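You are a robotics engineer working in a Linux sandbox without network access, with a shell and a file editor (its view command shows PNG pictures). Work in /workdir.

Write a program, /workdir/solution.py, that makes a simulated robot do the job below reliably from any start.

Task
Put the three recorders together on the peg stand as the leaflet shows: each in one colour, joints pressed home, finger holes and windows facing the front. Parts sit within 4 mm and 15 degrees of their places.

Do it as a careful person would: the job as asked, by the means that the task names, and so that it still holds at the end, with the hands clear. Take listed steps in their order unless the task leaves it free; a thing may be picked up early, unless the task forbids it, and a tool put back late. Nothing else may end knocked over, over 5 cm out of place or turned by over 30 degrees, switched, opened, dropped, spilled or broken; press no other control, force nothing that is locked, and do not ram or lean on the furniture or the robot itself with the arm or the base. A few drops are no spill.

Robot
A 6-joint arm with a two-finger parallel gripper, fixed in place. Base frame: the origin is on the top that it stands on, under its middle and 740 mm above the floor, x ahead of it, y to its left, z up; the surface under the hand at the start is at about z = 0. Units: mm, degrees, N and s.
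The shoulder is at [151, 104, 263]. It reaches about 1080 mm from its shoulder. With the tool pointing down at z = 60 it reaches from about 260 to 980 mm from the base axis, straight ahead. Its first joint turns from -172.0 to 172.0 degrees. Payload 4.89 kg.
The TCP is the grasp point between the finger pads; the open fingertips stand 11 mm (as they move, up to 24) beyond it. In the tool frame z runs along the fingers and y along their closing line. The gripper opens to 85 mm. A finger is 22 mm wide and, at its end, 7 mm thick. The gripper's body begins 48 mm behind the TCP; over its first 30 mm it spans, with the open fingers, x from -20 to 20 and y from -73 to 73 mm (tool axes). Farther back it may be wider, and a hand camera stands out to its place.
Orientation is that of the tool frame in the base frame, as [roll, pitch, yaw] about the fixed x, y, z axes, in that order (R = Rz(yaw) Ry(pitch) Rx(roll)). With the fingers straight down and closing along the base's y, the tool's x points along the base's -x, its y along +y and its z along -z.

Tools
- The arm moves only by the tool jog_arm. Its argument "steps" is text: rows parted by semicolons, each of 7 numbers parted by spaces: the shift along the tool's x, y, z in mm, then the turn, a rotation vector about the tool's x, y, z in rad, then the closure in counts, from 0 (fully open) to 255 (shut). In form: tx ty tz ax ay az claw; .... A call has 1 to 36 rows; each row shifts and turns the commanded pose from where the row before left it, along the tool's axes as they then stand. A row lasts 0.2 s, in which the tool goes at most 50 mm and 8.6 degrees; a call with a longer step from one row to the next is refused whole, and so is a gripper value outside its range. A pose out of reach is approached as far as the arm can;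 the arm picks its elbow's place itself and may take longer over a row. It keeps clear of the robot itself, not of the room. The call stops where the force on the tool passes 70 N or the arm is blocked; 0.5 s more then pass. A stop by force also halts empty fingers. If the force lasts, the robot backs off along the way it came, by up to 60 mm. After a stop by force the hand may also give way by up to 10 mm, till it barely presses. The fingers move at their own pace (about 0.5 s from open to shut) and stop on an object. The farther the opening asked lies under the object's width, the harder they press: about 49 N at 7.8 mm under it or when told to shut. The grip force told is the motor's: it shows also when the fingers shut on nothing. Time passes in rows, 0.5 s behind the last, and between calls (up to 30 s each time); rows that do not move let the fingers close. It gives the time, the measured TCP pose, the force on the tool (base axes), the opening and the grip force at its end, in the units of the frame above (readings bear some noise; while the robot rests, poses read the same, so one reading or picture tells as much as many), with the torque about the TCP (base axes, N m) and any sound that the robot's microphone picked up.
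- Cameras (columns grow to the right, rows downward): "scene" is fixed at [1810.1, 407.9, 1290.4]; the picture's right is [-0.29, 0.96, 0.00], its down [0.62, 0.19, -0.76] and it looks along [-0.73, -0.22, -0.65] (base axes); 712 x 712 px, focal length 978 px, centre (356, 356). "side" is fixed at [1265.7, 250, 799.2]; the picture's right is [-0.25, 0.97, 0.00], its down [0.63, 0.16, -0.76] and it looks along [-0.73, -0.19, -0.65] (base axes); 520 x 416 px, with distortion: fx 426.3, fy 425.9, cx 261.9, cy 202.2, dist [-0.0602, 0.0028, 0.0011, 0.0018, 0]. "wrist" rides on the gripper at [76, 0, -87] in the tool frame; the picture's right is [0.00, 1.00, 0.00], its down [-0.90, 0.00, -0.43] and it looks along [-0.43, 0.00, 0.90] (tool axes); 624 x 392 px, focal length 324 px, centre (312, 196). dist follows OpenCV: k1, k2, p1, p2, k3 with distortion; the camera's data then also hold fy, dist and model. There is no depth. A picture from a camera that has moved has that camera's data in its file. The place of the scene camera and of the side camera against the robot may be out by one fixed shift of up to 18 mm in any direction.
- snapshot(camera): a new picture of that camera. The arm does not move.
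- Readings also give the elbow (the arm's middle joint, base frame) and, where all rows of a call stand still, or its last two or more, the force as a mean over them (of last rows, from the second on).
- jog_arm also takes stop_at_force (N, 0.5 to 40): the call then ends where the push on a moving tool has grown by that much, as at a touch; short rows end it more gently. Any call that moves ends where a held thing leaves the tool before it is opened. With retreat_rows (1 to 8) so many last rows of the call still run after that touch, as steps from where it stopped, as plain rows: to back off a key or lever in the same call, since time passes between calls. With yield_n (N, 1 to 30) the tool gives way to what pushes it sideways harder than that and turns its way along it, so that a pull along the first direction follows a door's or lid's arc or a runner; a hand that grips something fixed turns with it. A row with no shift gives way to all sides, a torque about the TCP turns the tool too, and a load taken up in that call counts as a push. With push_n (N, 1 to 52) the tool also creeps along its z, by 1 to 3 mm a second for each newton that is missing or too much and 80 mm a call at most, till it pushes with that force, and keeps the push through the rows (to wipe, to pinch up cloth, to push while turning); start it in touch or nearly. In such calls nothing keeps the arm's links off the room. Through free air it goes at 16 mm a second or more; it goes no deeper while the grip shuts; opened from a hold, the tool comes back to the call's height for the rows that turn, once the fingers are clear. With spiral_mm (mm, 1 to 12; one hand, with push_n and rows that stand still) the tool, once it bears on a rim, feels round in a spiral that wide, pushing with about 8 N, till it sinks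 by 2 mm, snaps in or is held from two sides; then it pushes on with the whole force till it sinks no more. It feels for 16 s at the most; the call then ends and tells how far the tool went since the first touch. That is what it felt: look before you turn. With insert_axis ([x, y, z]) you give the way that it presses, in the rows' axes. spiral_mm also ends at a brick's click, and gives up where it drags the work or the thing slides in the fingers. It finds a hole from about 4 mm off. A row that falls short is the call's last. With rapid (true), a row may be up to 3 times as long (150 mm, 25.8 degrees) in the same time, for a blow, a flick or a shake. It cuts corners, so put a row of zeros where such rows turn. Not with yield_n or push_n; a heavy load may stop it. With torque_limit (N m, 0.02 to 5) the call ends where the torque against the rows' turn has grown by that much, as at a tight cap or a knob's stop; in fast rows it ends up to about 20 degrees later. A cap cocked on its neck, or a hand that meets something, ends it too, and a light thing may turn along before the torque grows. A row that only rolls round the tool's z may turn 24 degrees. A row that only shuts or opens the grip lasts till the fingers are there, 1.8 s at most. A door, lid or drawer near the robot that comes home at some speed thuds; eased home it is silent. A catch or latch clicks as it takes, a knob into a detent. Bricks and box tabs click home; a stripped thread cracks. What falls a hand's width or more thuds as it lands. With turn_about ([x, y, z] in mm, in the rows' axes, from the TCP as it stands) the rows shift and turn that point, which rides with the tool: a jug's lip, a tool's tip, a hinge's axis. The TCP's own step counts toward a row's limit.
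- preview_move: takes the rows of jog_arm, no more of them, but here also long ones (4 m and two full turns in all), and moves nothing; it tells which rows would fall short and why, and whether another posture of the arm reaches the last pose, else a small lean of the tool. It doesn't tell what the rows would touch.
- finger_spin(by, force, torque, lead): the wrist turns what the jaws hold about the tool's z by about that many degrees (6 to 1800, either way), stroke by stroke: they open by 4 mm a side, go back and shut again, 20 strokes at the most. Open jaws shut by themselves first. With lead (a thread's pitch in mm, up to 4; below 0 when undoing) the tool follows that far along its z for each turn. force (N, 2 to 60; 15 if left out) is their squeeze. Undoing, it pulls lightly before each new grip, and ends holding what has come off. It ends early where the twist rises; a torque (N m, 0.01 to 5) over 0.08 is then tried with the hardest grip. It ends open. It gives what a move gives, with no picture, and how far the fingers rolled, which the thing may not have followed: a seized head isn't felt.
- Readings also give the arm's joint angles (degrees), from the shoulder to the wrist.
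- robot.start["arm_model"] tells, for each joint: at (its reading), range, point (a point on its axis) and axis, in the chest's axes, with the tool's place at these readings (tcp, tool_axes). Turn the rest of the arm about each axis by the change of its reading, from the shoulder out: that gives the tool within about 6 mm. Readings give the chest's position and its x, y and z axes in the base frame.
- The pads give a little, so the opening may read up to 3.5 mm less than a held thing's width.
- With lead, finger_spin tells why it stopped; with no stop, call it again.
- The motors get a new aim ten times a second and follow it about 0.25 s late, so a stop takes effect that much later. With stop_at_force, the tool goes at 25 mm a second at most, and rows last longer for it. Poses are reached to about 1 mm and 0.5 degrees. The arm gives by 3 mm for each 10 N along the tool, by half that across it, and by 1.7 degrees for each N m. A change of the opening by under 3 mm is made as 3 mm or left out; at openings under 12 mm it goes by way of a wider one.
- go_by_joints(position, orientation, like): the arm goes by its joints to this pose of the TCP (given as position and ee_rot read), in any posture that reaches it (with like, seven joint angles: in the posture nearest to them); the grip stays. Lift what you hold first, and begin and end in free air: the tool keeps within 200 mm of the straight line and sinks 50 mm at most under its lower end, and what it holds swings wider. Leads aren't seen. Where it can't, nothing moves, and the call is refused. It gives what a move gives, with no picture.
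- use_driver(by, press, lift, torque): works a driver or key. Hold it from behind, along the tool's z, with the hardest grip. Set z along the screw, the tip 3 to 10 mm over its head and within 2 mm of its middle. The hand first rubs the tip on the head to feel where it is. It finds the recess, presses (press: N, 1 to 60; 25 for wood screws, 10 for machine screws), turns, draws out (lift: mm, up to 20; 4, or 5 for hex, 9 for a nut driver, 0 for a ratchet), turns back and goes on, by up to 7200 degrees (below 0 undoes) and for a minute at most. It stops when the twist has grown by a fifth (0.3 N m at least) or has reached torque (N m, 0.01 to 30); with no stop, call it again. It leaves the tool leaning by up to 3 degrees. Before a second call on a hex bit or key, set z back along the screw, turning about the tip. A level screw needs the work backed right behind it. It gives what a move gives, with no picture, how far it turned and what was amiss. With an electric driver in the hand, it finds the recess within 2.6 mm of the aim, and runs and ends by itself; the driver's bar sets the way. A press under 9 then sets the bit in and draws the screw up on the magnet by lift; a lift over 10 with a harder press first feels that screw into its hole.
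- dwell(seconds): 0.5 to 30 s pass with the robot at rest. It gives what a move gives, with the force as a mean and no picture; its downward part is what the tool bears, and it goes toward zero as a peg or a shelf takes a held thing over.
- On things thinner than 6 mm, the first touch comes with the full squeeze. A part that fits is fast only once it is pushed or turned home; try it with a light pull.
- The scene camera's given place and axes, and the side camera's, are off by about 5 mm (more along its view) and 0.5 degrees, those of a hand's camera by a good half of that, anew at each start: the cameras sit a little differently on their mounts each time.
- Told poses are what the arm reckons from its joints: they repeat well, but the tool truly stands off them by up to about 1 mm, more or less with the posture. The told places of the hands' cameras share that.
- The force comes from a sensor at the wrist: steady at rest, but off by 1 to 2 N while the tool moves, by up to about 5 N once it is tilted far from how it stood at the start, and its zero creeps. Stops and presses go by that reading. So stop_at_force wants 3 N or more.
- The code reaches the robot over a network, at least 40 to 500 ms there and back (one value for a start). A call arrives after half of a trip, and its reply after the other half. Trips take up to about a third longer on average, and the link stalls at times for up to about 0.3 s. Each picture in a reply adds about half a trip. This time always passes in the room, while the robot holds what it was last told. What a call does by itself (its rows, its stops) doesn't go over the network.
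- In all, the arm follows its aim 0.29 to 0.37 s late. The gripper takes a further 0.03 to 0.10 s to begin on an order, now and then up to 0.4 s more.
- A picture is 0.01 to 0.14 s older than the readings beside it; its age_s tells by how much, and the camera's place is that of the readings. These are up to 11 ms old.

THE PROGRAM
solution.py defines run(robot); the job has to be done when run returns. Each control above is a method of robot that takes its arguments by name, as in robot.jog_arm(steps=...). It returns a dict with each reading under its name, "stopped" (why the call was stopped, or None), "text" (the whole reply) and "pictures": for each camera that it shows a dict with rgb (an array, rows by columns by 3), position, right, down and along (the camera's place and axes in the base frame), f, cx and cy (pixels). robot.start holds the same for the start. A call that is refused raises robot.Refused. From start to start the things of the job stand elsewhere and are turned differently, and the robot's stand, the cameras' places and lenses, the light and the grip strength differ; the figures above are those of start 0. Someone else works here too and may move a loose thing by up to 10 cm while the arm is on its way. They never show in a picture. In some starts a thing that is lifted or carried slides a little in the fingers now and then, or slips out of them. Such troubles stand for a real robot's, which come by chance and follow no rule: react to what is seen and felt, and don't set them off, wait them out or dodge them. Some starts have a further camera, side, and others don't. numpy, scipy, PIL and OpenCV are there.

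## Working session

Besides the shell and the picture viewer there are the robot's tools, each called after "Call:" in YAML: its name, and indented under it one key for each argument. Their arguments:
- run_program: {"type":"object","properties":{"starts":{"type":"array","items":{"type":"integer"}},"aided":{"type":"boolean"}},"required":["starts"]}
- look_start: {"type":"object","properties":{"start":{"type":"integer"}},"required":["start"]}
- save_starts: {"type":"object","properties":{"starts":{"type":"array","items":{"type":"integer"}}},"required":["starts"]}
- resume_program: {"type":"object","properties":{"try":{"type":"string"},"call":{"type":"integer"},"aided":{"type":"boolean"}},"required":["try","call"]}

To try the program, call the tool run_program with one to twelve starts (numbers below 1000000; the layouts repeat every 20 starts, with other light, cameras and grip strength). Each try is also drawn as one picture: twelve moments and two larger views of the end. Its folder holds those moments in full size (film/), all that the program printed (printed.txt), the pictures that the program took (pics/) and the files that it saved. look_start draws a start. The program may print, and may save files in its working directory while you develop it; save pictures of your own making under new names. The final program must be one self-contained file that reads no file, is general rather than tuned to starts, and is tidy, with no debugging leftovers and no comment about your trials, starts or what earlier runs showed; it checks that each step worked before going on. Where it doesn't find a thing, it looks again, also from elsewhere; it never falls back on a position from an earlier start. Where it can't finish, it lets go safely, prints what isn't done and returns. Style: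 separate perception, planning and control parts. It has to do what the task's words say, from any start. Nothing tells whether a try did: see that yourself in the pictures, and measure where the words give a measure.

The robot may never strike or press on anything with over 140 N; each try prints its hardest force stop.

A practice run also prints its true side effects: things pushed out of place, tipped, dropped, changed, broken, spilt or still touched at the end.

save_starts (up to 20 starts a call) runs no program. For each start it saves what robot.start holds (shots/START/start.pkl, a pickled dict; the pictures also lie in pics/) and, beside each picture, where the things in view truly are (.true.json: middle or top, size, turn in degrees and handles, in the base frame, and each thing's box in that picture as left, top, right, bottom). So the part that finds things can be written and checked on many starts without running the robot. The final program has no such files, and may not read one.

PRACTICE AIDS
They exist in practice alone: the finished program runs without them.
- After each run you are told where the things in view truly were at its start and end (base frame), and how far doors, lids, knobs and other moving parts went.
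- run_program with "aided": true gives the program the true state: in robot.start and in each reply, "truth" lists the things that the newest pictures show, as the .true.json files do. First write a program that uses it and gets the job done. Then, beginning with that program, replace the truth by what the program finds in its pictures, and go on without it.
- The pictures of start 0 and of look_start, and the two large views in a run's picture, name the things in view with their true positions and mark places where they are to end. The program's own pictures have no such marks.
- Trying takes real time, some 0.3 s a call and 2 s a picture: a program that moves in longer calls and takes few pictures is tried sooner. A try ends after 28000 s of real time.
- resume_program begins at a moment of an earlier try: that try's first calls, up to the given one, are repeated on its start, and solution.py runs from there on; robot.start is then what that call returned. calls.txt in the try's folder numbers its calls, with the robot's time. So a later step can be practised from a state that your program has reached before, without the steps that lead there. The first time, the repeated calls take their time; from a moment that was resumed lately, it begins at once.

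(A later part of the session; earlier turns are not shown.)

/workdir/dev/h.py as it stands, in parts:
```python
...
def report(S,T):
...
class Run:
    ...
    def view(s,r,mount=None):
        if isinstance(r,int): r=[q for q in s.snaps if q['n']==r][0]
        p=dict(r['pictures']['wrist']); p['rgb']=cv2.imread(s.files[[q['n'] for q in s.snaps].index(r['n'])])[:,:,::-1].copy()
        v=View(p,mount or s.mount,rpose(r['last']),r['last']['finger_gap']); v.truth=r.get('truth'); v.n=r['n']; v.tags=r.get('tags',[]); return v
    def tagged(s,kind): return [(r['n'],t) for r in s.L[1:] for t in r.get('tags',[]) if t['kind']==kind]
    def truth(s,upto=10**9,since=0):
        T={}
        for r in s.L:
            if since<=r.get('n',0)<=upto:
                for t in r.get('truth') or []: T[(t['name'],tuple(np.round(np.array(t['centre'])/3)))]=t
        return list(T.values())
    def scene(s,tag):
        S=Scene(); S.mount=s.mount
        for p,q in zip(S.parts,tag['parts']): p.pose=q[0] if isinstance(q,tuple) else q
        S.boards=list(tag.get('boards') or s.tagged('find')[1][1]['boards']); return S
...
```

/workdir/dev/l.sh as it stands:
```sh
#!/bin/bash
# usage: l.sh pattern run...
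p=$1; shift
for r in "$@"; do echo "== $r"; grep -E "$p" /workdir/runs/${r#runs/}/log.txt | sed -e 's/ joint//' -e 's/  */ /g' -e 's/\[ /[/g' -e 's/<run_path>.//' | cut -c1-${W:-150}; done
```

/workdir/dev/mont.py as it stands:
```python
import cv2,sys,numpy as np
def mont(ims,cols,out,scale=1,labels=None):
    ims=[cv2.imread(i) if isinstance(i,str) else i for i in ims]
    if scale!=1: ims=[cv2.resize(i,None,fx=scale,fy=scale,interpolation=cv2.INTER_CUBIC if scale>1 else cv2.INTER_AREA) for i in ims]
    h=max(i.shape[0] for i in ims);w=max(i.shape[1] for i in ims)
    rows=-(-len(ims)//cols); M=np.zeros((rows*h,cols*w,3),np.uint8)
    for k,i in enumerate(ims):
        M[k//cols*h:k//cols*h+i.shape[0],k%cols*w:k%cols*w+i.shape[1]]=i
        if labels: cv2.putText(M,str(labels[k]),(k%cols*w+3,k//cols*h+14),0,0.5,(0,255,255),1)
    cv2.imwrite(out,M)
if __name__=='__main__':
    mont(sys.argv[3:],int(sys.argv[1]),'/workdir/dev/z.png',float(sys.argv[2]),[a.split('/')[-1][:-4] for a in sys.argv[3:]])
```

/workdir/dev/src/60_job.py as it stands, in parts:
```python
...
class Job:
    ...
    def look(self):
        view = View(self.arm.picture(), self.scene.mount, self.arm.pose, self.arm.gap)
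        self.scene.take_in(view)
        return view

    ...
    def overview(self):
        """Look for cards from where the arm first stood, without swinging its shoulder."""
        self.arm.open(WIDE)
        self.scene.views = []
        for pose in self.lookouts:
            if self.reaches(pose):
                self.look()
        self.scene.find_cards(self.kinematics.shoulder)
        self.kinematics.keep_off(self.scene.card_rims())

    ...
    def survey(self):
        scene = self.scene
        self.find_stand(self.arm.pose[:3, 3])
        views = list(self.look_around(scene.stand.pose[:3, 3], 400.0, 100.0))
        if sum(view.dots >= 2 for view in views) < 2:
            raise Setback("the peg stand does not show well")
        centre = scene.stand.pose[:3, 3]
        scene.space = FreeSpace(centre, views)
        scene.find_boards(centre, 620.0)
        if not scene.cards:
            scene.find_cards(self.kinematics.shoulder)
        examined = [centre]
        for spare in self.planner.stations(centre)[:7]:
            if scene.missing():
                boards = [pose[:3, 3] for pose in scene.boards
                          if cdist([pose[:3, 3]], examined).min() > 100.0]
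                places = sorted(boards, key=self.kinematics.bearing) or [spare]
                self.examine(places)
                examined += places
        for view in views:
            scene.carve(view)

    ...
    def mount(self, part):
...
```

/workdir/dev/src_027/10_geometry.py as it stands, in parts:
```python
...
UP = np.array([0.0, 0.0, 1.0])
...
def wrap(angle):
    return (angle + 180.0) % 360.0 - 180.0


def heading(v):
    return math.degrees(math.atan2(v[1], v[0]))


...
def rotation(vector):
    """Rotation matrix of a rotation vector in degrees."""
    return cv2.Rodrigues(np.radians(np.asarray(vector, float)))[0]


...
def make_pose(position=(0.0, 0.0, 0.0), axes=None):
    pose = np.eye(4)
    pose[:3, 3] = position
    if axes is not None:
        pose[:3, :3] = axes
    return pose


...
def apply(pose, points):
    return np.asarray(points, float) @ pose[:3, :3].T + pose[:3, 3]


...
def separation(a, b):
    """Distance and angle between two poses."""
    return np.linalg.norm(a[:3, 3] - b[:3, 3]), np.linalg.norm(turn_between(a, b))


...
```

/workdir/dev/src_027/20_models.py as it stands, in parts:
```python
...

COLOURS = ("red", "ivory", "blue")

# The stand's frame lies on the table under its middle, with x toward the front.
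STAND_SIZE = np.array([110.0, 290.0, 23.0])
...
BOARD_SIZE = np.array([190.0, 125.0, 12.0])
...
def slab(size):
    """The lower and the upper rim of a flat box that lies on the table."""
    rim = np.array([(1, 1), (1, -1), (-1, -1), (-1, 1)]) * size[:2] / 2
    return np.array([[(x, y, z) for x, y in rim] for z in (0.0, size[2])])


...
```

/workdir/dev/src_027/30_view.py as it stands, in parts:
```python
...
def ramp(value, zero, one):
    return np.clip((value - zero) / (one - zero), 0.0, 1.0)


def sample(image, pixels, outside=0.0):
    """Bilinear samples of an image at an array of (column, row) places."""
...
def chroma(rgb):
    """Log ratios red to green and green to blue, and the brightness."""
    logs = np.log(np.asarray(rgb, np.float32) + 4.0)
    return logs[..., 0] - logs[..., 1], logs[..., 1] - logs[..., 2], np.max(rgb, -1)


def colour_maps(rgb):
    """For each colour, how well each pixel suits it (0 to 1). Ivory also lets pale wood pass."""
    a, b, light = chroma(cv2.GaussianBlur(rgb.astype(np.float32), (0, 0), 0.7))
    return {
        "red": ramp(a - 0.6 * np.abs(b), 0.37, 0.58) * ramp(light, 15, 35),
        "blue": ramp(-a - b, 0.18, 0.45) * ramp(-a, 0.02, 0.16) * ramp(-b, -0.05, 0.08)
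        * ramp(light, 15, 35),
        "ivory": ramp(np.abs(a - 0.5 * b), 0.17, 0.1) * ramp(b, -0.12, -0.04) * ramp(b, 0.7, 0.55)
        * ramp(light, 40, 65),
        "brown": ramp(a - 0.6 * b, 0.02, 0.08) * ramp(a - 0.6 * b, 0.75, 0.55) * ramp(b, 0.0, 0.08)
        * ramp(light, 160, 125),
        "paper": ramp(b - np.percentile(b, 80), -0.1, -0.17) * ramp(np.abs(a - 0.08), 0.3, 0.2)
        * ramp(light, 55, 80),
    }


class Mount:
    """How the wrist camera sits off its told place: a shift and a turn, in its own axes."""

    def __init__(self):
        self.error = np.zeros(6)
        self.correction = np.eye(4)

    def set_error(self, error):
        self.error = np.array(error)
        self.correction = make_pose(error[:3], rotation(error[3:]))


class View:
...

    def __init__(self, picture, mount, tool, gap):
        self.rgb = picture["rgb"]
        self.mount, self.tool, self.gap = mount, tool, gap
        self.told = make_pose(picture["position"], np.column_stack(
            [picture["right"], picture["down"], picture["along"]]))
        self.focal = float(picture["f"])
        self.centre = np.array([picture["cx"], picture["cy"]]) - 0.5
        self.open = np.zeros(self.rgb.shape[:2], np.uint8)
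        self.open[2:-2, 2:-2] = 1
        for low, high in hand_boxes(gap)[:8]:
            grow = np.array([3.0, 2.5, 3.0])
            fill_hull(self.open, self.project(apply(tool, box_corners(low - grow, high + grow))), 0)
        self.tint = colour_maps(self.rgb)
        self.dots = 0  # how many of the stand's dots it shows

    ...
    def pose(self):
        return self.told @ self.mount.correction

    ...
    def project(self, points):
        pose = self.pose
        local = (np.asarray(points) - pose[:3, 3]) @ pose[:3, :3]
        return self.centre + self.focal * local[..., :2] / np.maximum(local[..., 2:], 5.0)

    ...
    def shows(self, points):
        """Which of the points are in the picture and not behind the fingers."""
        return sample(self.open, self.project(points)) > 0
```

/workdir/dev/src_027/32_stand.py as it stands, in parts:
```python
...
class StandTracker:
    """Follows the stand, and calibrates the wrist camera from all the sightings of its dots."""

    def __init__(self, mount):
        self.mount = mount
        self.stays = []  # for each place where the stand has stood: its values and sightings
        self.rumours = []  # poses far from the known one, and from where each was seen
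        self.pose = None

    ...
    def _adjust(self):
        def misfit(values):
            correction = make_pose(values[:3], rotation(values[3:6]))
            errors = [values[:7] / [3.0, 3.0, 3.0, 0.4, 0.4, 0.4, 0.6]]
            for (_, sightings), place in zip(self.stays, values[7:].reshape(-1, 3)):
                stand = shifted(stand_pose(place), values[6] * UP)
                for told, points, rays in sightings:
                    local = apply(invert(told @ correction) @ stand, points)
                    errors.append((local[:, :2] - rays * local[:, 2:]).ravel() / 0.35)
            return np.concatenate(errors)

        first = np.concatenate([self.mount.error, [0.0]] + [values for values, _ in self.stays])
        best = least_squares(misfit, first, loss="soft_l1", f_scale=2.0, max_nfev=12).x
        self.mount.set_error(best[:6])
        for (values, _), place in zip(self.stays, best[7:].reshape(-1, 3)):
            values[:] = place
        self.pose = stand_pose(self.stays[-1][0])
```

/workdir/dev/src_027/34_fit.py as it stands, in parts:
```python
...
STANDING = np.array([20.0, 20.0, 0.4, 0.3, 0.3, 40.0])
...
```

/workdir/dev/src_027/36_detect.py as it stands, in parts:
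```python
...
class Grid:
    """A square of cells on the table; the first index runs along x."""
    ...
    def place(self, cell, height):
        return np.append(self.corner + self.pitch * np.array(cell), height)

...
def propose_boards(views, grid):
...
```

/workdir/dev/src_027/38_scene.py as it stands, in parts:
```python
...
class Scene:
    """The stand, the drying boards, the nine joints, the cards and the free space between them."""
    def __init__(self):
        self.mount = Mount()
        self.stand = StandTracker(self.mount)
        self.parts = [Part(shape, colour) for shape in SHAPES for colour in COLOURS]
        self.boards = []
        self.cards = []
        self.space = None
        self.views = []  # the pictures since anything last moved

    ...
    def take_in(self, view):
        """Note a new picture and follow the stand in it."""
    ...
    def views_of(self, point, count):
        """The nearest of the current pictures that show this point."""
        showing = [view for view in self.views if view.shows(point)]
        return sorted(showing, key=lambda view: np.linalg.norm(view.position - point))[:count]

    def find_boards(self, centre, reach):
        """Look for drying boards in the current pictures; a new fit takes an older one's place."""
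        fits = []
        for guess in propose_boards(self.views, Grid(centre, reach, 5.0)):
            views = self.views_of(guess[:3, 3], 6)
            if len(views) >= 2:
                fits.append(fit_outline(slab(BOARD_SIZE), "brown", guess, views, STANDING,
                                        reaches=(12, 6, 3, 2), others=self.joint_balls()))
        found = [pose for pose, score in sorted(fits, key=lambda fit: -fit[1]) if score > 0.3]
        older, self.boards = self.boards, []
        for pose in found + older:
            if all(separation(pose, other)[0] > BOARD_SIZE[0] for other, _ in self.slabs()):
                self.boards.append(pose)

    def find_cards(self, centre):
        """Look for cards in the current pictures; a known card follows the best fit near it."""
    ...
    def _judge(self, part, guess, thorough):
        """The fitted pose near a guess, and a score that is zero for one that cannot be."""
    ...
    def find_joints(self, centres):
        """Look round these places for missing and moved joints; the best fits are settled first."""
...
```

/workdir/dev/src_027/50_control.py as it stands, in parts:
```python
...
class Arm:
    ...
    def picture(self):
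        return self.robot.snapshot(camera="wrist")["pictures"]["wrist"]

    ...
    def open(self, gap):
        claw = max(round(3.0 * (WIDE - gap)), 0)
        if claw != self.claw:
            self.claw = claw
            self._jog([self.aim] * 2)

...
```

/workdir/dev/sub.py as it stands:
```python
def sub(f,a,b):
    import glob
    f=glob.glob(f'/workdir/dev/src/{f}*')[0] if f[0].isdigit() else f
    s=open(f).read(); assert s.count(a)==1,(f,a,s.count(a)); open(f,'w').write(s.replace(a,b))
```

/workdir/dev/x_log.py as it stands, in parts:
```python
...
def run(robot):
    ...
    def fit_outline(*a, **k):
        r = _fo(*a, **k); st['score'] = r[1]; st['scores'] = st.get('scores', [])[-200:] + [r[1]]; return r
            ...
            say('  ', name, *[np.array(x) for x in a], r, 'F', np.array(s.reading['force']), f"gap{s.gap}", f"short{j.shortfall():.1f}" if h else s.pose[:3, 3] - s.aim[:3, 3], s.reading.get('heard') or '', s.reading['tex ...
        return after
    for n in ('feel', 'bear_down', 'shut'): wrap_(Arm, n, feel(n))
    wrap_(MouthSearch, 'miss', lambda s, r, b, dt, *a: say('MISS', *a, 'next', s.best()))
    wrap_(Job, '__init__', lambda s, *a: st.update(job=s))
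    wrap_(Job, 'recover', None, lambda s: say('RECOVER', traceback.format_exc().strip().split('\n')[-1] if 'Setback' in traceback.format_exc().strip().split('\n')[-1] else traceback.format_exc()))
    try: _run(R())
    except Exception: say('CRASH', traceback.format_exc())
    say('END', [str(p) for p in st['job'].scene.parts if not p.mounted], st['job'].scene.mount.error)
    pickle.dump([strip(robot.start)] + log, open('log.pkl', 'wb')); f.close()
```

```bash
cd /workdir/dev; export OMP_NUM_THREADS=1 OPENBLAS_NUM_THREADS=1; cat >> h.py <<'E'
import re,os
def full_runs(since='011'):
    """latest logged run with a survey for each start number"""
    out={}
    for d in sorted(glob.glob('/workdir/runs/*/log.pkl')):
        name=d.split('/')[-2]
        if name<since or not os.path.exists(d[:-3]+'txt'): continue
        tx=open(d[:-3]+'txt').read()
        if '] boards' in tx and '] joints' in tx and 'END' in tx: out[int(name.split('start')[1])]=name
    return [out[k] for k in sorted(out,key=lambda k:(k%20,k))]
def board_calls(R): return [int(x) for x in re.findall(r'^\[(\d+) t\d+\] boards',open(R.dir+'/log.txt').read(),re.M)]
def tboards(R,n):
    out=[]
    for t in R.truth(n):
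        if 'drying board' in t['name'] and all(np.linalg.norm(p[:2,3]-t['centre'][:2])>50 for p in out): out.append(make_pose([*t['centre'][:2],0],rotation(t['yaw']*UP)))
    return out
E
cat > a.py <<'E'
from h import *
tiles=[]
for name in full_runs():
    R=Run(name); ns=sorted(set(board_calls(R))); n=ns[min(1,len(ns)-1)]; B=tboards(R,n+60)
    V=[R.view(r) for r in R.snaps if r['n']<=n][-14:]
    rows=[]
    x,y=np.meshgrid(np.arange(-130,131,6.),np.arange(-100,101,6.)); P=np.stack([x,y,0*x+12],-1).reshape(-1,3); be=np.maximum(abs(P[:,0])-95,abs(P[:,1])-62)
    for v in V:
        for b in B:
            p=apply(b,P); ok=v.shows(p)
            if ok.mean()<.9: continue
            c=sample(cv2.GaussianBlur(v.rgb,(0,0),.7),v.project(p)); k=np.array(chroma(c))
            rows.append(np.r_[np.median(k[:,ok&(be<-5)],1),np.median(k[:,ok&(be>15)],1)])
    r=np.array(rows); m=np.median(r,0); q=np.percentile(r[:,2]/r[:,5],[20,50,80])
    print(name[4:].replace('start',''),len(B),'B %.2f %.2f %3.0f T %.2f %.2f %3.0f'%tuple(m),'ratio',q, 'Tmin %.0f Bmax %.0f'%(r[:,5].min(),r[:,2].max()))
    tiles.append(cv2.resize(V[-2].rgb[:,:,::-1],None,fx=.3,fy=.3,interpolation=cv2.INTER_AREA)); cv2.putText(tiles[-1],name.split('start')[1],(3,14),0,.5,(0,255,255),1)
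mont(tiles,8,'o.png')
E
python a.py
```

```text
20 2 B 0.54 0.41  68 T 0.27 0.42 156 ratio [0.33 0.43 0.45] Tmin 142 Bmax 89
400 2 B 0.41 0.25  55 T 0.16 0.30 146 ratio [0.3  0.38 0.45] Tmin 137 Bmax 72
1 2 B 0.50 0.39  49 T 0.24 0.40 148 ratio [0.31 0.34 0.43] Tmin 128 Bmax 95
21 2 B 0.45 0.38  69 T 0.19 0.36 163 ratio [0.34 0.42 0.49] Tmin 134 Bmax 105
401 2 B 0.50 0.45  54 T 0.23 0.44 144 ratio [0.3  0.36 0.43] Tmin 130 Bmax 77
2 2 B 0.54 0.52  46 T 0.27 0.48 138 ratio [0.32 0.32 0.39] Tmin 125 Bmax 105
22 2 B 0.48 0.47  72 T 0.21 0.39 190 ratio [0.34 0.39 0.49] Tmin 161 Bmax 115
702 2 B 0.44 0.40  60 T 0.19 0.36 166 ratio [0.34 0.38 0.49] Tmin 151 Bmax 116
3 2 B 0.47 0.23  37 T 0.18 0.32 117 ratio [0.3  0.34 0.4 ] Tmin 102 Bmax 84
23 2 B 0.48 0.37  60 T 0.19 0.39 156 ratio [0.32 0.37 0.41] Tmin 120 Bmax 75
403 2 B 0.42 0.22  70 T 0.16 0.28 185 ratio [0.33 0.37 0.41] Tmin 156 Bmax 105
4 2 B 0.54 0.39  54 T 0.26 0.39 142 ratio [0.31 0.36 0.42] Tmin 129 Bmax 96
24 2 B 0.44 0.31  58 T 0.22 0.35 144 ratio [0.33 0.39 0.43] Tmin 128 Bmax 95
304 2 B 0.43 0.39  59 T 0.20 0.38 148 ratio [0.33 0.38 0.41] Tmin 128 Bmax 84
5 2 B 0.56 0.38  51 T 0.26 0.44 142 ratio [0.31 0.36 0.41] Tmin 129 Bmax 82
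25 2 B 0.40 0.36  53 T 0.20 0.37 133 ratio [0.36 0.4  0.43] Tmin 123 Bmax 68
405 2 B 0.34 0.28  44 T 0.15 0.32 111 ratio [0.33 0.38 0.42] Tmin 101 Bmax 56
26 2 B 0.46 0.38  55 T 0.19 0.37 150 ratio [0.29 0.35 0.4 ] Tmin 136 Bmax 68
406 2 B 0.44 0.26  50 T 0.20 0.31 134 ratio [0.3  0.37 0.42] Tmin 117 Bmax 76
7 2 B 0.51 0.34  50 T 0.25 0.39 142 ratio [0.33 0.34 0.47] Tmin 118 Bmax 98
27 2 B 0.48 0.42  66 T 0.23 0.43 155 ratio [0.33 0.41 0.45] Tmin 133 Bmax 88
8 2 B 0.52 0.36  38 T 0.24 0.43 128 ratio [0.29 0.31 0.33] Tmin 120 Bmax 79
28 2 B 0.52 0.26  32 T 0.23 0.39  96 ratio [0.26 0.32 0.42] Tmin 89 Bmax 66
408 2 B 0.51 0.32  52 T 0.25 0.36 130 ratio [0.31 0.39 0.45] Tmin 116 Bmax 75
9 2 B 0.56 0.54  60 T 0.27 0.44 151 ratio [0.38 0.41 0.43] Tmin 138 Bmax 86
29 2 B 0.36 0.28  49 T 0.13 0.30 135 ratio [0.29 0.38 0.44] Tmin 123 Bmax 85
10 2 B 0.39 0.20  66 T 0.15 0.25 187 ratio [0.34 0.35 0.5 ] Tmin 157 Bmax 154
30 2 B 0.46 0.49  47 T 0.21 0.41 142 ratio [0.31 0.34 0.42] Tmin 131 Bmax 71
410 2 B 0.59 0.45  49 T 0.27 0.41 146 ratio [0.29 0.35 0.47] Tmin 123 Bmax 98
11 2 B 0.53 0.31  52 T 0.25 0.36 148 ratio [0.35 0.38 0.44] Tmin 131 Bmax 102
31 2 B 0.52 0.40  70 T 0.28 0.39 172 ratio [0.37 0.41 0.45] Tmin 159 Bmax 123
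411 2 B 0.37 0.29  47 T 0.18 0.32 128 ratio [0.33 0.37 0.41] Tmin 113 Bmax 72
12 2 B 0.39 0.35  49 T 0.20 0.39 125 ratio [0.37 0.39 0.45] Tmin 122 Bmax 96
112 2 B 0.52 0.48  63 T 0.27 0.46 150 ratio [0.39 0.41 0.45] Tmin 127 Bmax 103
33 2 B 0.43 0.39  76 T 0.21 0.39 182 ratio [0.36 0.42 0.45] Tmin 142 Bmax 107
413 2 B 0.50 0.42  46 T 0.26 0.42 127 ratio [0.33 0.37 0.4 ] Tmin 101 Bmax 62
14 2 B 0.49 0.40  54 T 0.23 0.41 146 ratio [0.35 0.38 0.41] Tmin 140 Bmax 99
214 2 B 0.29 0.19  72 T 0.11 0.27 170 ratio [0.38 0.42 0.46] Tmin 143 Bmax 112
35 2 B 0.47 0.33  76 T 0.27 0.37 170 ratio [0.36 0.42 0.47] Tmin 150 Bmax 111
115 2 B 0.48 0.46  72 T 0.21 0.45 174 ratio [0.36 0.41 0.45] Tmin 159 Bmax 112
36 2 B 0.45 0.42  48 T 0.22 0.39 138 ratio [0.33 0.36 0.38] Tmin 128 Bmax 65
217 2 B 0.48 0.41  62 T 0.22 0.41 158 ratio [0.32 0.39 0.42] Tmin 126 Bmax 83
517 2 B 0.47 0.42  65 T 0.24 0.40 159 ratio [0.35 0.38 0.41] Tmin 138 Bmax 78
318 2 B 0.38 0.29  56 T 0.14 0.33 142 ratio [0.3  0.38 0.44] Tmin 123 Bmax 88
518 2 B 0.49 0.35  50 T 0.23 0.38 134 ratio [0.28 0.37 0.4 ] Tmin 112 Bmax 78
39 2 B 0.57 0.48  55 T 0.28 0.48 155 ratio [0.33 0.36 0.4 ] Tmin 143 Bmax 73
```

View /workdir/dev/o.png

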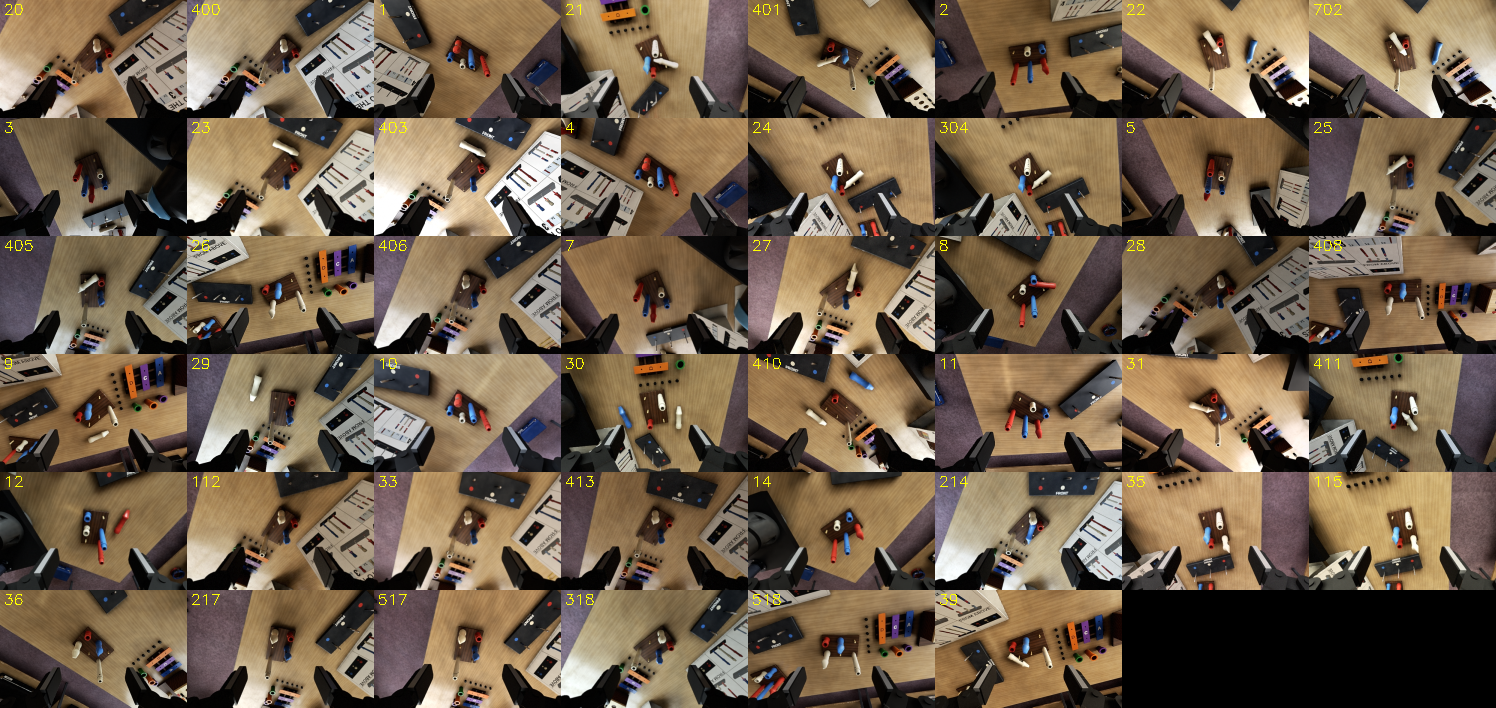

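```bash
cd /workdir/dev; export OMP_NUM_THREADS=1 OPENBLAS_NUM_THREADS=1; cat > b_board.py <<'E'
from h import *
import h
def fits(S,centre,reach,B):
    o=[]
    for guess in propose_boards(S.views, Grid(centre, reach, 5.0)):
        views = S.views_of(guess[:3, 3], 6)
        if len(views) >= 2: o.append(fit_outline(slab(BOARD_SIZE), "brown", guess, views, STANDING, reaches=(12, 6, 3, 2)))
    good=lambda p,b: np.linalg.norm((p-b)[:2,3])<8 and abs(wrap(2*(heading(p[:3,0])-heading(b[:3,0]))))<8
    return [max([s for p,s in o if good(p,b)],default=0) for b in B], max([s for p,s in o if not any(good(p,b) for b in B)],default=0)
res=[]
for name in sys.argv[1:] or full_runs():
    R=Run(name); ns=sorted(set(board_calls(R))); B=tboards(R,ns[1]+60); S=Scene(); o=[]
    for r in R.snaps:
        if r['n']>ns[1]: break
        S.take_in(R.view(r,S.mount))
        if r['n']==ns[0]: o.append(fits(S,S.stand.pose[:3,3],620.,B))
    f=[fits(S,b[:3,3],300.,B) for b in B]
    res.append([*o[0][0],o[0][1],f[0][0][0],f[1][0][1],max(f[0][1],f[1][1])])
    print(name.split('start')[1],':','%.0f %.0f/%.0f %.0f %.0f/%.0f'%tuple(100*np.array(res[-1])),end=' | ',flush=True)
res=np.array(res); print(); print(res.mean(0),res.min(0),res.max(0))
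E
time python b_board.py
cat > e.py <<'E'
from sub import sub
sub('30','''class Mount:
    """How the wrist camera sits off its told place: a shift and a turn, in its own axes."""

    def __init__(self):
        self.error = np.zeros(6)
        self.correction = np.eye(4)
''','''class Camera:
    """What is learnt of the wrist camera: its colour cast, and how it sits off its told place."""

    def __init__(self):
        self.error = np.zeros(6)  # a shift and a turn, in its own axes
        self.correction = np.eye(4)
        self.wood = [np.tile(WOOD, (50, 1))]  # samples of the table top from all its pictures

    def balance(self, rgb):
        """The picture with such gains that the table top gets its plain colour."""
        patches = cv2.resize(rgb, (40, 25), interpolation=cv2.INTER_AREA).reshape(-1, 3)
        a, b, light = chroma(patches)
        self.wood.append(patches[(np.abs(a - 0.6 * b) < 0.13) & (np.abs(b - 0.4) < 0.25) & (light > 60)])
        return cv2.transform(rgb, np.diag(WOOD / np.median(np.vstack(self.wood), 0)))
''')
sub('30','''    def __init__(self, picture, mount, tool, gap):
        self.rgb = picture["rgb"]
        self.mount, self.tool, self.gap = mount, tool, gap
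''','''    def __init__(self, picture, camera, tool, gap):
        self.rgb = camera.balance(np.ascontiguousarray(picture["rgb"], np.uint8))
        self.camera, self.tool, self.gap = camera, tool, gap
''')
sub('30','self.mount.correction','self.camera.correction')
sub('30','''        "brown": ramp(a - 0.6 * b, 0.02, 0.08) * ramp(a - 0.6 * b, 0.75, 0.55) * ramp(b, 0.0, 0.08)
        * ramp(light, 160, 125),''','''        "brown": ramp(a - 0.6 * b, 0.03, 0.09) * ramp(a - 0.6 * b, 0.75, 0.55) * ramp(b, 0.0, 0.08)
        * ramp(light, 140, 110),''')
sub('20','''COLOURS = ("red", "ivory", "blue")
''','''COLOURS = ("red", "ivory", "blue")
WOOD = np.array([148.0, 119.0, 82.0])  # the table top's red, green and blue in plain light
''')
sub('32','''    def __init__(self, mount):
        self.mount = mount''','''    def __init__(self, camera):
        self.camera = camera''')
sub('32','[self.mount.error,','[self.camera.error,')
sub('32','self.mount.set_error','self.camera.set_error')
sub('38','''        self.mount = Mount()
        self.stand = StandTracker(self.mount)''','''        self.camera = Camera()
        self.stand = StandTracker(self.camera)''')
sub('60','self.scene.mount,','self.scene.camera,')
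sub('x_log.py','scene.mount.error','scene.camera.error')
E
python e.py; cat >> h.py <<'E'
Mount=Camera
Scene.mount=property(lambda s:s.camera,lambda s,v:setattr(s,'camera',v))
E
time python b_board.py
```

```text
20 : 80 0/35 76 65/47 | 400 : 70 69/38 67 71/32 | 1 : 79 68/33 79 75/44 | 21 : 66 61/33 66 62/41 | 401 : 72 71/39 73 73/43 | 2 : 69 76/40 71 75/41 | 22 : 66 70/42 73 72/40 | 702 : 67 71/39 72 74/42 | 3 : 70 63/34 71 68/0 | 23 : 66 71/24 68 75/38 | 403 : 72 68/30 78 67/40 | 4 : 76 65/42 76 70/41 | 24 : 79 66/38 77 71/40 | 304 : 70 80/39 75 78/39 | 5 : 72 65/41 69 67/38 | 25 : 76 75/40 75 70/38 | 405 : 79 69/43 75 66/42 | 26 : 76 66/39 68 68/39 | 406 : 60 73/42 64 64/38 | 7 : 64 64/35 74 72/42 | 27 : 73 69/47 77 72/46 | 8 : 78 75/42 77 67/40 | 28 : 66 68/45 67 62/48 | 408 : 74 0/47 74 0/47 | 9 : 74 71/49 74 71/45 | 29 : 74 71/41 72 60/26 | 10 : 74 0/38 69 0/41 | 30 : 77 69/29 81 71/35 | 410 : 83 70/39 78 72/41 | 11 : 63 80/41 63 70/40 | 31 : 55 79/38 64 70/41 | 411 : 79 61/41 73 63/41 | 12 : 64 67/31 64 71/31 | 112 : 63 67/42 66 67/44 | 33 : 75 78/40 73 74/43 | 413 : 76 80/44 73 78/45 | 14 : 71 76/36 73 76/43 | 214 : 73 75/38 76 73/44 | 35 : 0 68/47 0 72/50 | 115 : 66 67/37 69 68/46 | 36 : 75 80/40 68 73/40 | 217 : 66 67/37 68 70/43 | 517 : 70 80/41 71 79/37 | 318 : 70 64/37 62 71/42 | 518 : 74 76/40 69 76/44 | 39 : 65 76/48 66 70/39 | 
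[0.7  0.66 0.39 0.7  0.67 0.4 ] [0.   0.   0.24 0.   0.   0.  ] [0.83 0.8  0.49 0.81 0.79 0.5 ]
20 : 77 78/39 74 68/36 | 400 : 70 69/38 67 70/31 | 1 : 78 68/32 78 75/44 | 21 : 66 54/33 66 62/41 | 401 : 72 71/39 74 73/43 | 2 : 70 78/43 72 76/43 | 22 : 73 70/47 74 73/41 | 702 : 68 68/39 72 75/41 | 3 : 70 64/33 72 69/40 | 23 : 65 70/24 68 74/22 | 403 : 75 68/30 77 68/40 | 4 : 76 65/42 76 71/41 | 24 : 80 67/37 77 73/40 | 304 : 70 80/39 75 78/39 | 5 : 72 63/40 69 64/37 | 25 : 76 74/39 75 70/38 | 405 : 79 73/43 75 67/43 | 26 : 76 67/39 68 68/39 | 406 : 61 73/41 64 64/38 | 7 : 63 64/35 72 72/41 | 27 : 72 68/46 76 71/46 | 8 : 74 76/42 73 66/27 | 28 : 62 67/43 66 61/47 | 408 : 72 74/45 74 74/46 | 9 : 74 71/31 74 71/29 | 29 : 80 71/45 76 62/28 | 10 : 75 67/38 70 67/41 | 30 : 85 70/34 84 72/39 | 410 : 81 70/39 76 73/41 | 11 : 65 80/41 65 72/41 | 31 : 55 81/37 64 72/41 | 411 : 79 64/41 72 64/41 | 12 : 68 69/32 67 72/24 | 112 : 63 66/41 65 68/26 | 33 : 75 78/39 73 73/43 | 413 : 75 79/42 71 75/44 | 14 : 71 77/35 72 77/43 | 214 : 79 75/39 77 74/44 | 35 : 70 71/40 73 73/46 | 115 : 70 73/41 70 72/45 | 36 : 76 81/40 68 73/40 | 217 : 66 63/36 68 70/43 | 517 : 69 77/39 69 76/36 | 318 : 70 68/30 64 74/43 | 518 : 74 69/36 68 74/44 | 39 : 64 76/38 66 70/39 | 
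[0.72 0.71 0.38 0.71 0.71 0.39] [0.55 0.54 0.24 0.64 0.61 0.22] [0.85 0.81 0.47 0.84 0.78 0.47]
real	1m41.318s
user	1m42.236s
sys	0m1.878s

real	1m49.835s
user	1m49.578s
sys	0m3.000s
```

```bash
cd /workdir/dev; export OMP_NUM_THREADS=1 OPENBLAS_NUM_THREADS=1; cp b_scene.py b_scene_old.py; cat > b_scene.py <<'E'
from h import *
for name in sys.argv[1:] or full_runs():
    R=Run(name); F=R.tagged('find'); n=F[min(1,len(F)-1)][0] if name<'012' or '408' in name else F[0][0]
    if '408' in name: n=57
    S=Scene(); T=R.truth(n+40); B=tboards(R,n+60)
    for r in R.snaps:
        if r['n']<=n: S.take_in(R.view(r,S.mount))
    S.find_boards(S.stand.pose[:3,3],620.); nb=len(S.boards); S.find_joints([b[:3,3] for b in B])
    sc=[S._judge(p,p.pose,True)[1] if p.pose is not None else 0 for p in S.parts]
    rep=[x for x in report(S,T).split('|') if 'MISS' in x or 'WRONG' in x]
    print(name.split('start')[1],nb,' '.join('%.0f'%(100*s) for s in sc),*rep,end=' | ',flush=True)
E
timeout 570 python b_scene.py; cat b_cards.py b_held.py b_turn.py
```

```text
20 2 79 97 84 89 90 85 86 97 79 | 400 2 84 97 81 84 89 81 89 97 82 | 1 2 94 99 88 89 89 91 93 96 91 | 21 2 88 97 84 84 84 84 75 87 72 | 401 2 95 99 91 90 88 88 90 91 85 | 2 2 69 99 87 83 92 84 83 99 86 | 22 2 79 99 88 86 91 81 85 99 78 | 702 2 85 98 88 88 86 89 91 99 76 | 3 2 89 97 87 89 89 88 94 98 90 | 23 2 87 97 80 79 88 78 78 92 82 | 403 2 90 95 86 89 86 86 94 97 83 | 4 2 89 99 86 86 97 85 86 95 84 | 24 2 96 99 87 87 88 86 88 95 93 | 304 2 91 99 89 91 87 90 94 95 88 | 5 2 92 88 84 89 88 82 88 92 86 | 25 2 85 95 85 85 89 88 86 92 89 | 405 2 88 95 86 88 87 87 89 93 90 | 26 2 86 97 86 92 85 87 93 98 83 | 406 2 77 98 84 86 89 86 82 95 80 | 7 2 70 96 80 84 88 85 79 98 80 | 27 2 75 98 81 86 87 83 86 97 82 | 8 2 85 94 84 91 89 85 86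 98 88 | 28 2 82 87 82 87 85 83 83 97 83 | 408 2 87 96 86 88 88 84 88 98 87 | 9 2 87 100 95 95 91 0 85 94 82 bm MISSING | 29 2 89 89 87 90 89 85 85 95 86 | 10 2 85 100 89 86 86 85 84 97 84 | 30 2 90 100 91 87 93 88 89 98 96 | 410 2 90 98 91 88 87 83 86 97 94 | 11 2 88 90 93 91 86 87 91 91 82 | 31 2 79 92 87 90 84 84 88 91 69 | 411 2 84 95 93 90 85 88 93 93 84 | 12 2 86 98 83 79 83 78 90 96 79 | 112 2 81 95 81 77 81 75 90 96 75 | 33 2 82 98 76 80 86 77 78 97 79 | 413 2 85 98 86 86 89 86 86 99 85 | 14 2 80 93 84 85 87 88 93 97 90 | 214 2 83 93 86 85 86 84 88 97 83 | 35 2 87 97 88 87 83 85 90 95 84 | 115 2 87 96 90 87 83 82 85 97 80 | 36 2 89 97 90 90 87 91 94 97 95 | 217 2 90 92 83 82 81 79 82 96 82 | 517 2 86 93 87 88 84 89 89 97 89 | import pickle,sys,numpy as np
for r in sys.argv[1:]:
    L=pickle.load(open(r+'/log.pkl','rb')); last={}; lo=99; print('==',r); first={}
    for e in L:
        q=e.get('joint angles') or (e.get('last') or {}).get('joint angles')
        if q: lo=min(lo,q[0])
        for t in e.get('truth') or []:
            if 'joint' in t['name'] or 'stand' in t['name'] or 'yaw' not in t: continue
            c=np.array(t['centre']); k=[k for k in last if k[0]==t['name'] and np.linalg.norm(last[k][0]-c)<(150 if t['size'][0]>150 else 12)]
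            if not k: k=(t['name'],len(last)); last[k]=first[k]=(c,t['yaw']); continue
            k=min(k,key=lambda k:np.linalg.norm(last[k][0]-c))
            if np.linalg.norm(last[k][0]-c)>2.5:
                print(' ',e.get('n'),t['name'],c-first[k][0],f"{np.linalg.norm(c-first[k][0]):.0f}mm yaw{t['yaw']-first[k][1]:.0f} tilt{t['tilt']} q1 {q[0]:.0f} q2 {q[1]:.0f} lowest {lo:.0f}"); last[k]=(c,t['yaw'])
exec(open('/workdir/dev/h.py').read())
def one(name):
    R=Run(name); o=[]
    for n,t in R.tagged('held'):
        v=R.view(n); S=Scene(); p=S.parts[t['part']]; p.pose=np.eye(4)
        h=Hold(p,t['guess'].copy()); t0=time.time(); S.sight_held(h,v); dt=time.time()-t0; E=[]
        for off in (t['guess'],t['offset'],h.offset):
            pose=v.tool@off; m=apply(pose,p.shape.length/2*UP)
            c=min([q for q in v.truth if p.shape.name+' joint' in q['name']],key=lambda q:np.linalg.norm(m-q['centre']))
            E.append([np.hypot(*(m-c['centre'])[:2]),(m-c['centre'])[2],wrap(heading(pose[:3,0])-c['yaw']+90)*(c['tilt']<20)])
        vis=v.shows(apply(v.tool@t['guess'],p.shape.spine(10.))).mean()
        E=np.array(E)
        if (abs(E[:,:2])>[3,2.6]).any(): print(name,n,p,*E.round(1),f'vis{vis:.2f} {dt:.1f}s',flush=True)
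        o.append(E)
    return o
if __name__=='__main__':
    A=np.vstack([one(a.split('/')[-1]) for a in sys.argv[1:]]); print(len(A),np.percentile(abs(A),[50,90],axis=0))
exec(open('/workdir/dev/h.py').read())
def one(name):
    R=Run(name); o=[]
    for n,t in R.tagged('mounted'):
        v=R.view(n); S=Scene(); p=S.parts[t['part']]
        for a,b in zip(S.parts,t['parts']): a.pose=b
        c=[q for q in v.truth if p.shape.name+' joint' in q['name'] and np.linalg.norm(p.middle-q['centre'])<5]
        if not c: continue
        true=wrap(c[0]['yaw']-90-heading(p.pose[:3,0])); oth=S.joint_balls(p)
        f,s=fit_outline(p.shape.rings,p.colour,p.pose,[v],LEANING,None,(6,4,2,1.5),oth)
        g,s2=fit_outline(p.shape.rings,p.colour,p.pose,[v],np.array([.3,.3,.3,.3,.3,10]),None,(3,2,1.5),oth)
        side=wrap(heading(v.position-p.middle)-heading(p.pose[:3,0]))
        r=[SHAPES.index(p.shape),COLOURS.index(p.colour),side,s,np.linalg.norm(v.position-p.middle)]
        for pose in (make_pose(f[:3,3],p.pose[:3,:3]),make_pose(f[:3,3],axes_from(f[:3,2],p.pose[:3,0])),make_pose(g[:3,3],axes_from(g[:3,2],p.pose[:3,0])),p.pose):
            x=read_front(front_evidence(p.shape,pose,v,oth)); r.append(np.nan if x is None else x-true)
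        o.append(r+[int(name.split('start')[1]),n])
    return o
if __name__=='__main__':
    A=np.vstack([one(a.split('/')[-1]) for a in sys.argv[1:]]); pickle.dump(A,open('res.pkl','wb'))
    for i in range(3):
        B=A[A[:,0]==i][:,5:9]; print(SHAPES[i].name,len(B),'none',np.isnan(B).sum(0),'mean',np.nanmean(B,0),'sd',np.nanstd(B,0),'p95',np.nanpercentile(abs(B),95,axis=0),'max',np.nanmax(abs(B),0))
```

```bash
cd /workdir/dev; export OMP_NUM_THREADS=1 OPENBLAS_NUM_THREADS=1; cat > b_card2.py <<'E'
from h import *
import h
SC=[]
_f=h.fit_outline
def f(*a,**k):
    r=_f(*a,**k); SC.append(r); return r
h.fit_outline=f
seen=set()
for d in sorted(glob.glob('/workdir/runs/02[1-7]*/log.txt'))[::-1] if len(sys.argv)<2 else [f'/workdir/runs/{a}/log.txt' for a in sys.argv[1:]]:
    name=d.split('/')[-2]; m=re.findall(r'^\[(\d+) t\d+\] cards',open(d).read(),re.M); k=name.split('start')[1]
    if not m or k in seen or int(m[0])<5: continue
    seen.add(k); R=Run(name); S=Scene(); n=int(m[0])
    for r in R.snaps:
        if r['n']<=n: S.take_in(R.view(r,S.mount))
    SC.clear(); S.find_cards(R.K.shoulder); o=[]; T={t['name']:t for t in R.truth(n) if t['size'][0]==420 or t['size'][1]==420}
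    used=[]
    for t in T.values():
        p=make_pose([*t['centre'][:2],0],rotation((t['yaw']-90)*UP))@make_pose([96.5,0,0]); r=np.hypot(t['centre'][0]-60,t['centre'][1])
        g=[(s,q) for q,s in SC if np.linalg.norm((q-p)[:2,3])<40 and separation(p,q)[1]<10]
        s,q=max(g,key=lambda x:x[0]) if g else (0,p); used+=[id(q) for _,q in g]
        if r<650: o.append('%s%.0f(%.0f)'%(t['name'][0],100*s,np.linalg.norm((q-p)[:2,3])))
    print(k,len(S.cards),*o,'f%.0f'%(100*max([s for q,s in SC if id(q) not in used],default=0)),end=' | ',flush=True)
E
timeout 570 python b_card2.py
```

```text
702 2 l90(2) p79(1) f21 | 413 2 l82(1) p87(1) f29 | 411 2 p85(1) l91(0) f16 | 408 2 l93(1) f68 | 405 1 l89(1) f41 | 403 2 l84(1) p86(2) f16 | 401 1 l94(2) f45 | 318 1 f92 | 304 2 p83(2) l85(1) f21 | 217 1 f87 | 214 2 l89(1) f62 | 518 0 f42 | 517 1 l91(1) f47 | 410 1 f82 | 406 2 l87(2) f67 | 400 1 f90 | 21 2 l91(1) p54(3) f30 | 115 2 p72(4) l90(2) f22 | 112 2 l84(1) p83(3) f29 | 39 2 l85(2) p84(1) f39 | 36 2 l87(1) p73(1) f31 | 33 2 l84(1) p73(4) f36 | 31 1 l92(3) f29 | 29 2 l78(0) f80 | 28 2 l86(1) p58(2) f39 | 27 2 l83(2) p72(3) f16 | 25 0 f21 | 23 1 f84 | 22 1 l94(0) f43 | 20 2 l92(1) f73 | 9 2 f79 | 7 2 f84 | 59 2 f87 | 4 1 f69 | 19 2 f88 | 13 2 f83 | 12 2 f79 | 11 1 f92 | 10 2 f88 | 1 1 f93 | 0 1 f91 | 
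```

```bash
cd /workdir/dev; export OMP_NUM_THREADS=1 OPENBLAS_NUM_THREADS=1; timeout 280 python b_turn.py ../runs/024_* ; timeout 290 python b_held.py ../runs/024_* ../runs/027_start{403,405,408,411,413}
```

```text
foot 121 none [21 21 20 20] mean [0.36 0.21 0.23 0.29] sd [1.62 1.55 1.32 2.13] p95 [3.72 2.78 2.77 4.87] max [4.83 4.46 3.25 6.14]
middle 93 none [28 26  0  0] mean [-0.74 -0.64 -0.7  -0.79] sd [3.31 2.16 1.67 2.21] p95 [5.76 4.37 3.62 4.97] max [12.18  6.36  4.95  6.76]
head 37 none [0 0 0 0] mean [-0.57 -0.63 -0.46 -0.33] sd [2.17 1.47 1.4  2.27] p95 [4.16 3.32 2.79 4.73] max [6.72 3.98 4.62 5.39]
024_start27 201 ivory head joint [ 1.5  2.7 -4.9] [ 1.5  2.7 -4.9] [ 1.5  2.7 -4.9] vis1.00 0.8s
024_start28 301 blue head joint [1.2 0.4 5.1] [ 0.7  0.4 -0.6] [ 1.2 -3.8 -0.8] vis0.93 0.9s
024_start31 69 red foot joint [ 0.5 11.   3.4] [0.6 1.1 2.8] [0.5 0.6 3. ] vis1.00 0.5s
024_start31 257 blue middle joint [0.7 4.9 0.9] [1.  4.9 0.9] [0.7 0.9 0.4] vis0.94 0.5s
024_start31 384 ivory head joint [1.3 2.9 0. ] [ 1.1 -7.1  0. ] [1.3 2.9 0. ] vis0.43 0.0s
027_start403 365 red foot joint [1.5 5.4 0. ] [1.8 2.8 0. ] [1.8 3.  0. ] vis1.00 0.5s
027_start411 139 ivory foot joint [ 1.  -2.6  2.8] [ 1.  -2.6  2.8] [ 1.  -2.6  2.8] vis1.00 0.7s
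179 [[[0.65 0.29 1.09]
  [0.66 0.29 1.37]
  [0.66 0.29 1.46]]

 [[1.3  1.02 6.24]
  [1.28 0.98 4.09]
  [1.29 1.01 4.68]]]
```

```bash
cd /workdir/dev; cat > e.py <<'E'
from sub import sub
sub('60','''        if not scene.cards:
            scene.find_cards(self.kinematics.shoulder)
''','''        scene.find_cards(self.kinematics.shoulder)
''')
sub('38','if score > 0.3]','if score > 0.42]')
E
python e.py; cd ../runs; grep -E "EVENT" 01[1-9]*/log.txt 02*/log.txt | grep -v "EVENT None thud.* 5[01]\.[0-9]$" | grep -v "49\.[0-9]$" | cut -c1-200 | head -50; cd ../dev; W=200 ./l.sh 'RECOVER|Impasse|EVENT|STAND|righting|lying|head.*ERR' 027_start413 | tail -32
```

```text
014_start26/log.txt:[179 t391] EVENT stopped in row 2: the force on the tool passed its limit at 70 N (the readings are from after the stop); the commanded pose is now the measured one snap [449.1, 12
014_start26/log.txt:[339 t720] EVENT stopped in row 14: the held thing left the tool; the commanded pose is now the measured one thud [677.2, 242.2, 400.2] 0.0
014_start26/log.txt:[341 t723] EVENT None thud [677.2, 242.0, 400.2] 45.5
022_start39/log.txt:[232 t550] EVENT stopped in row 22: the held thing left the tool; the commanded pose is now the measured one thud [805.4, 151.9, 351.1] 0.0
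024_start23/log.txt:[294 t680] EVENT stopped in row 17: the held thing left the tool; the commanded pose is now the measured one thud, thud, thud [722.9, 282.0, 347.7] 0.0
026_start217/log.txt:[218 t452] EVENT None thud [440.9, 132.0, 284.8] 46.5
026_start217/log.txt:[553 t1174] EVENT None thud [532.5, 175.3, 274.8] 46.5
026_start217/log.txt:[706 t1463] EVENT None thud [604.0, 233.4, 283.9] 45.9
026_start318/log.txt:[405 t909] EVENT stopped in row 4: the held thing left the tool; the commanded pose is now the measured one None [589.4, 108.1, 227.8] 0.0
026_start518/log.txt:[388 t916] EVENT None thud, thud [639.6, 283.1, 337.1] 46.4
027_start401/log.txt:[264 t597] EVENT None thud, thud [552.4, -419.9, 413.2] 0.0
027_start403/log.txt:[496 t1139] EVENT stopped in row 19: the held thing left the tool; the commanded pose is now the measured one thud, thud [668.6, -60.4, 375.6] 0.0
027_start408/log.txt:[764 t1960] EVENT stopped in row 7: the held thing left the tool; the commanded pose is now the measured one thud [276.3, -393.6, 211.4] 0.0
027_start408/log.txt:[823 t2081] EVENT None thud, thud [485.6, -221.5, 375.7] 0.0
027_start411/log.txt:[360 t801] EVENT stopped in row 1: the held thing left the tool; the commanded pose is now the measured one None [665.6, 211.3, 130.5] 0.0
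027_start413/log.txt:[485 t1117] EVENT stopped in row 6: the held thing left the tool; the commanded pose is now the measured one thud [777.4, 130.8, 334.6] 0.0
[639 t1476] held blue head None s[9.7 9.6 9.9] dots0 [-0. 0. -0.] [-0. -0. -0.] ERR[0.6 -1.2 -0.7] y-2 T1 -> ERR[0.6 -1.2 -0.7] y-2 T1
[649 t1503] sight blue head [732.5 -167.7 0. ] yaw143 tilt0.1 s0.99 False ERR[-0.4 -0.8 0. ] y-0 T0
[652 t1516] sight blue head [732.9 -168.2 -0.1] yaw146 tilt0.1 s0.88 False ERR[-0.2 -1.2 -0.1] y3 T0
[654 t1523] sight blue head [734.8 -168.3 0. ] yaw145 tilt0.1 s0.89 False ERR[1.7 -1.3 0. ] y2 T0
[656 t1528] sight blue head [734.2 -167.9 0. ] yaw145 tilt0.0 s0.91 True ERR[1.2 -0.9 0. ] y2 T0
[658 t1533] sight blue head [733. -168.1 0.1] yaw145 tilt0.0 s0.91 True ERR[0. -1.1 0.1] y2 T0
[660 t1535] sight blue head [732.7 -168. 0. ] yaw144 tilt0.0 s0.89 True ERR[-0.3 -1. 0. ] y1 T0
[671 t1559] held blue head None s[8.7 8.9 9.3] dots2 [0. -0.1 0. ] [-0. 0. 2.] ERR[-0. -0.9 -0.7] y1 T0 -> ERR[-0.1 -0.9 -0.7] y-1 T0
[689 t1598] mounted blue head [0.5 0.5 0. ] turn -0.6 s0.92 ERR[0.8 -0.6 -0. ] y-1 T0
 ivory head [763.3 139.2 15.7] yaw42 tilt90.3 front=False ERR[1.1 -0.6 0.4] y-90 T90 
[700 t1632] righting ivory head None 4.0s
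[700 t1632] RECOVER Setback: it lies where the hand cannot take it
 ivory head [763.2 139.1 15.8] yaw42 tilt90.5 front=False ERR[1. -0.6 0.2] y-90 T90 
[711 t1659] righting ivory head None 4.0s
[711 t1659] RECOVER Setback: it lies where the hand cannot take it
 ivory head [763.3 139.2 15.8] yaw42 tilt90.5 front=False ERR[1.1 -0.6 0.3] y-90 T90 
[722 t1686] righting ivory head None 4.5s
[722 t1686] RECOVER Setback: it lies where the hand cannot take it
 ivory head [763.4 139.1 16. ] yaw42 tilt90.4 front=False ERR[1.2 -0.7 0.6] y-90 T90 
[733 t1715] righting ivory head None 4.2s
[733 t1715] RECOVER Setback: it lies where the hand cannot take it
 ivory head [763.4 139. 15.7] yaw42 tilt90.4 front=False ERR[1.1 -0.8 0.3] y-90 T90 
[744 t1742] righting ivory head None 3.7s
[744 t1742] RECOVER Setback: it lies where the hand cannot take it
 ivory head [763.2 139.2 16. ] yaw42 tilt90.3 front=False ERR[1. -0.6 0.6] y-90 T90 
[755 t1770] righting ivory head None 4.7s
[755 t1770] RECOVER Setback: it lies where the hand cannot take it
 ivory head [763.4 139. 15.4] yaw42 tilt90.4 front=False ERR[1.2 -0.8 -0. ] y-90 T90 
[766 t1798] righting ivory head None 3.9s
[766 t1798] RECOVER Setback: it lies where the hand cannot take it
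[774 t1824] mounted red head [-0.7 -0.2 0. ] turn 1.7 s0.93 ERR[1.1 -1.1 0. ] y-1 T0
[780 t1836] mounted blue head [0.1 0.4 0. ] turn -0.8 s0.92 ERR[0.8 -0.6 0. ] y-1 T0
```

```bash
cd /workdir/dev; export OMP_NUM_THREADS=1 OPENBLAS_NUM_THREADS=1; grep -hE "righting.*None" ../runs/027_start403/log.txt ../runs/026_start214/log.txt | cut -c1-60 | sed -n '1p;7p'; cat > a.py <<'E'
from h import *
ims=[]
for name in ('027_start413','027_start403','026_start214'):
    R=Run(name); n=int(re.findall(r'^\[(\d+) t\d+\] righting .* None',open(R.dir+'/log.txt').read(),re.M)[0])
    V=[R.view(r) for r in R.snaps if n-11<r['n']<=n]
    ims+=[V[0].rgb[:,:,::-1],V[-2].rgb[:,:,::-1]]
mont(ims,2,'o.png')
E
python a.py
```

```text
[79 t200] righting red foot joint None 1.4s
[539 t902] righting ivory middle joint None 2.9s
```

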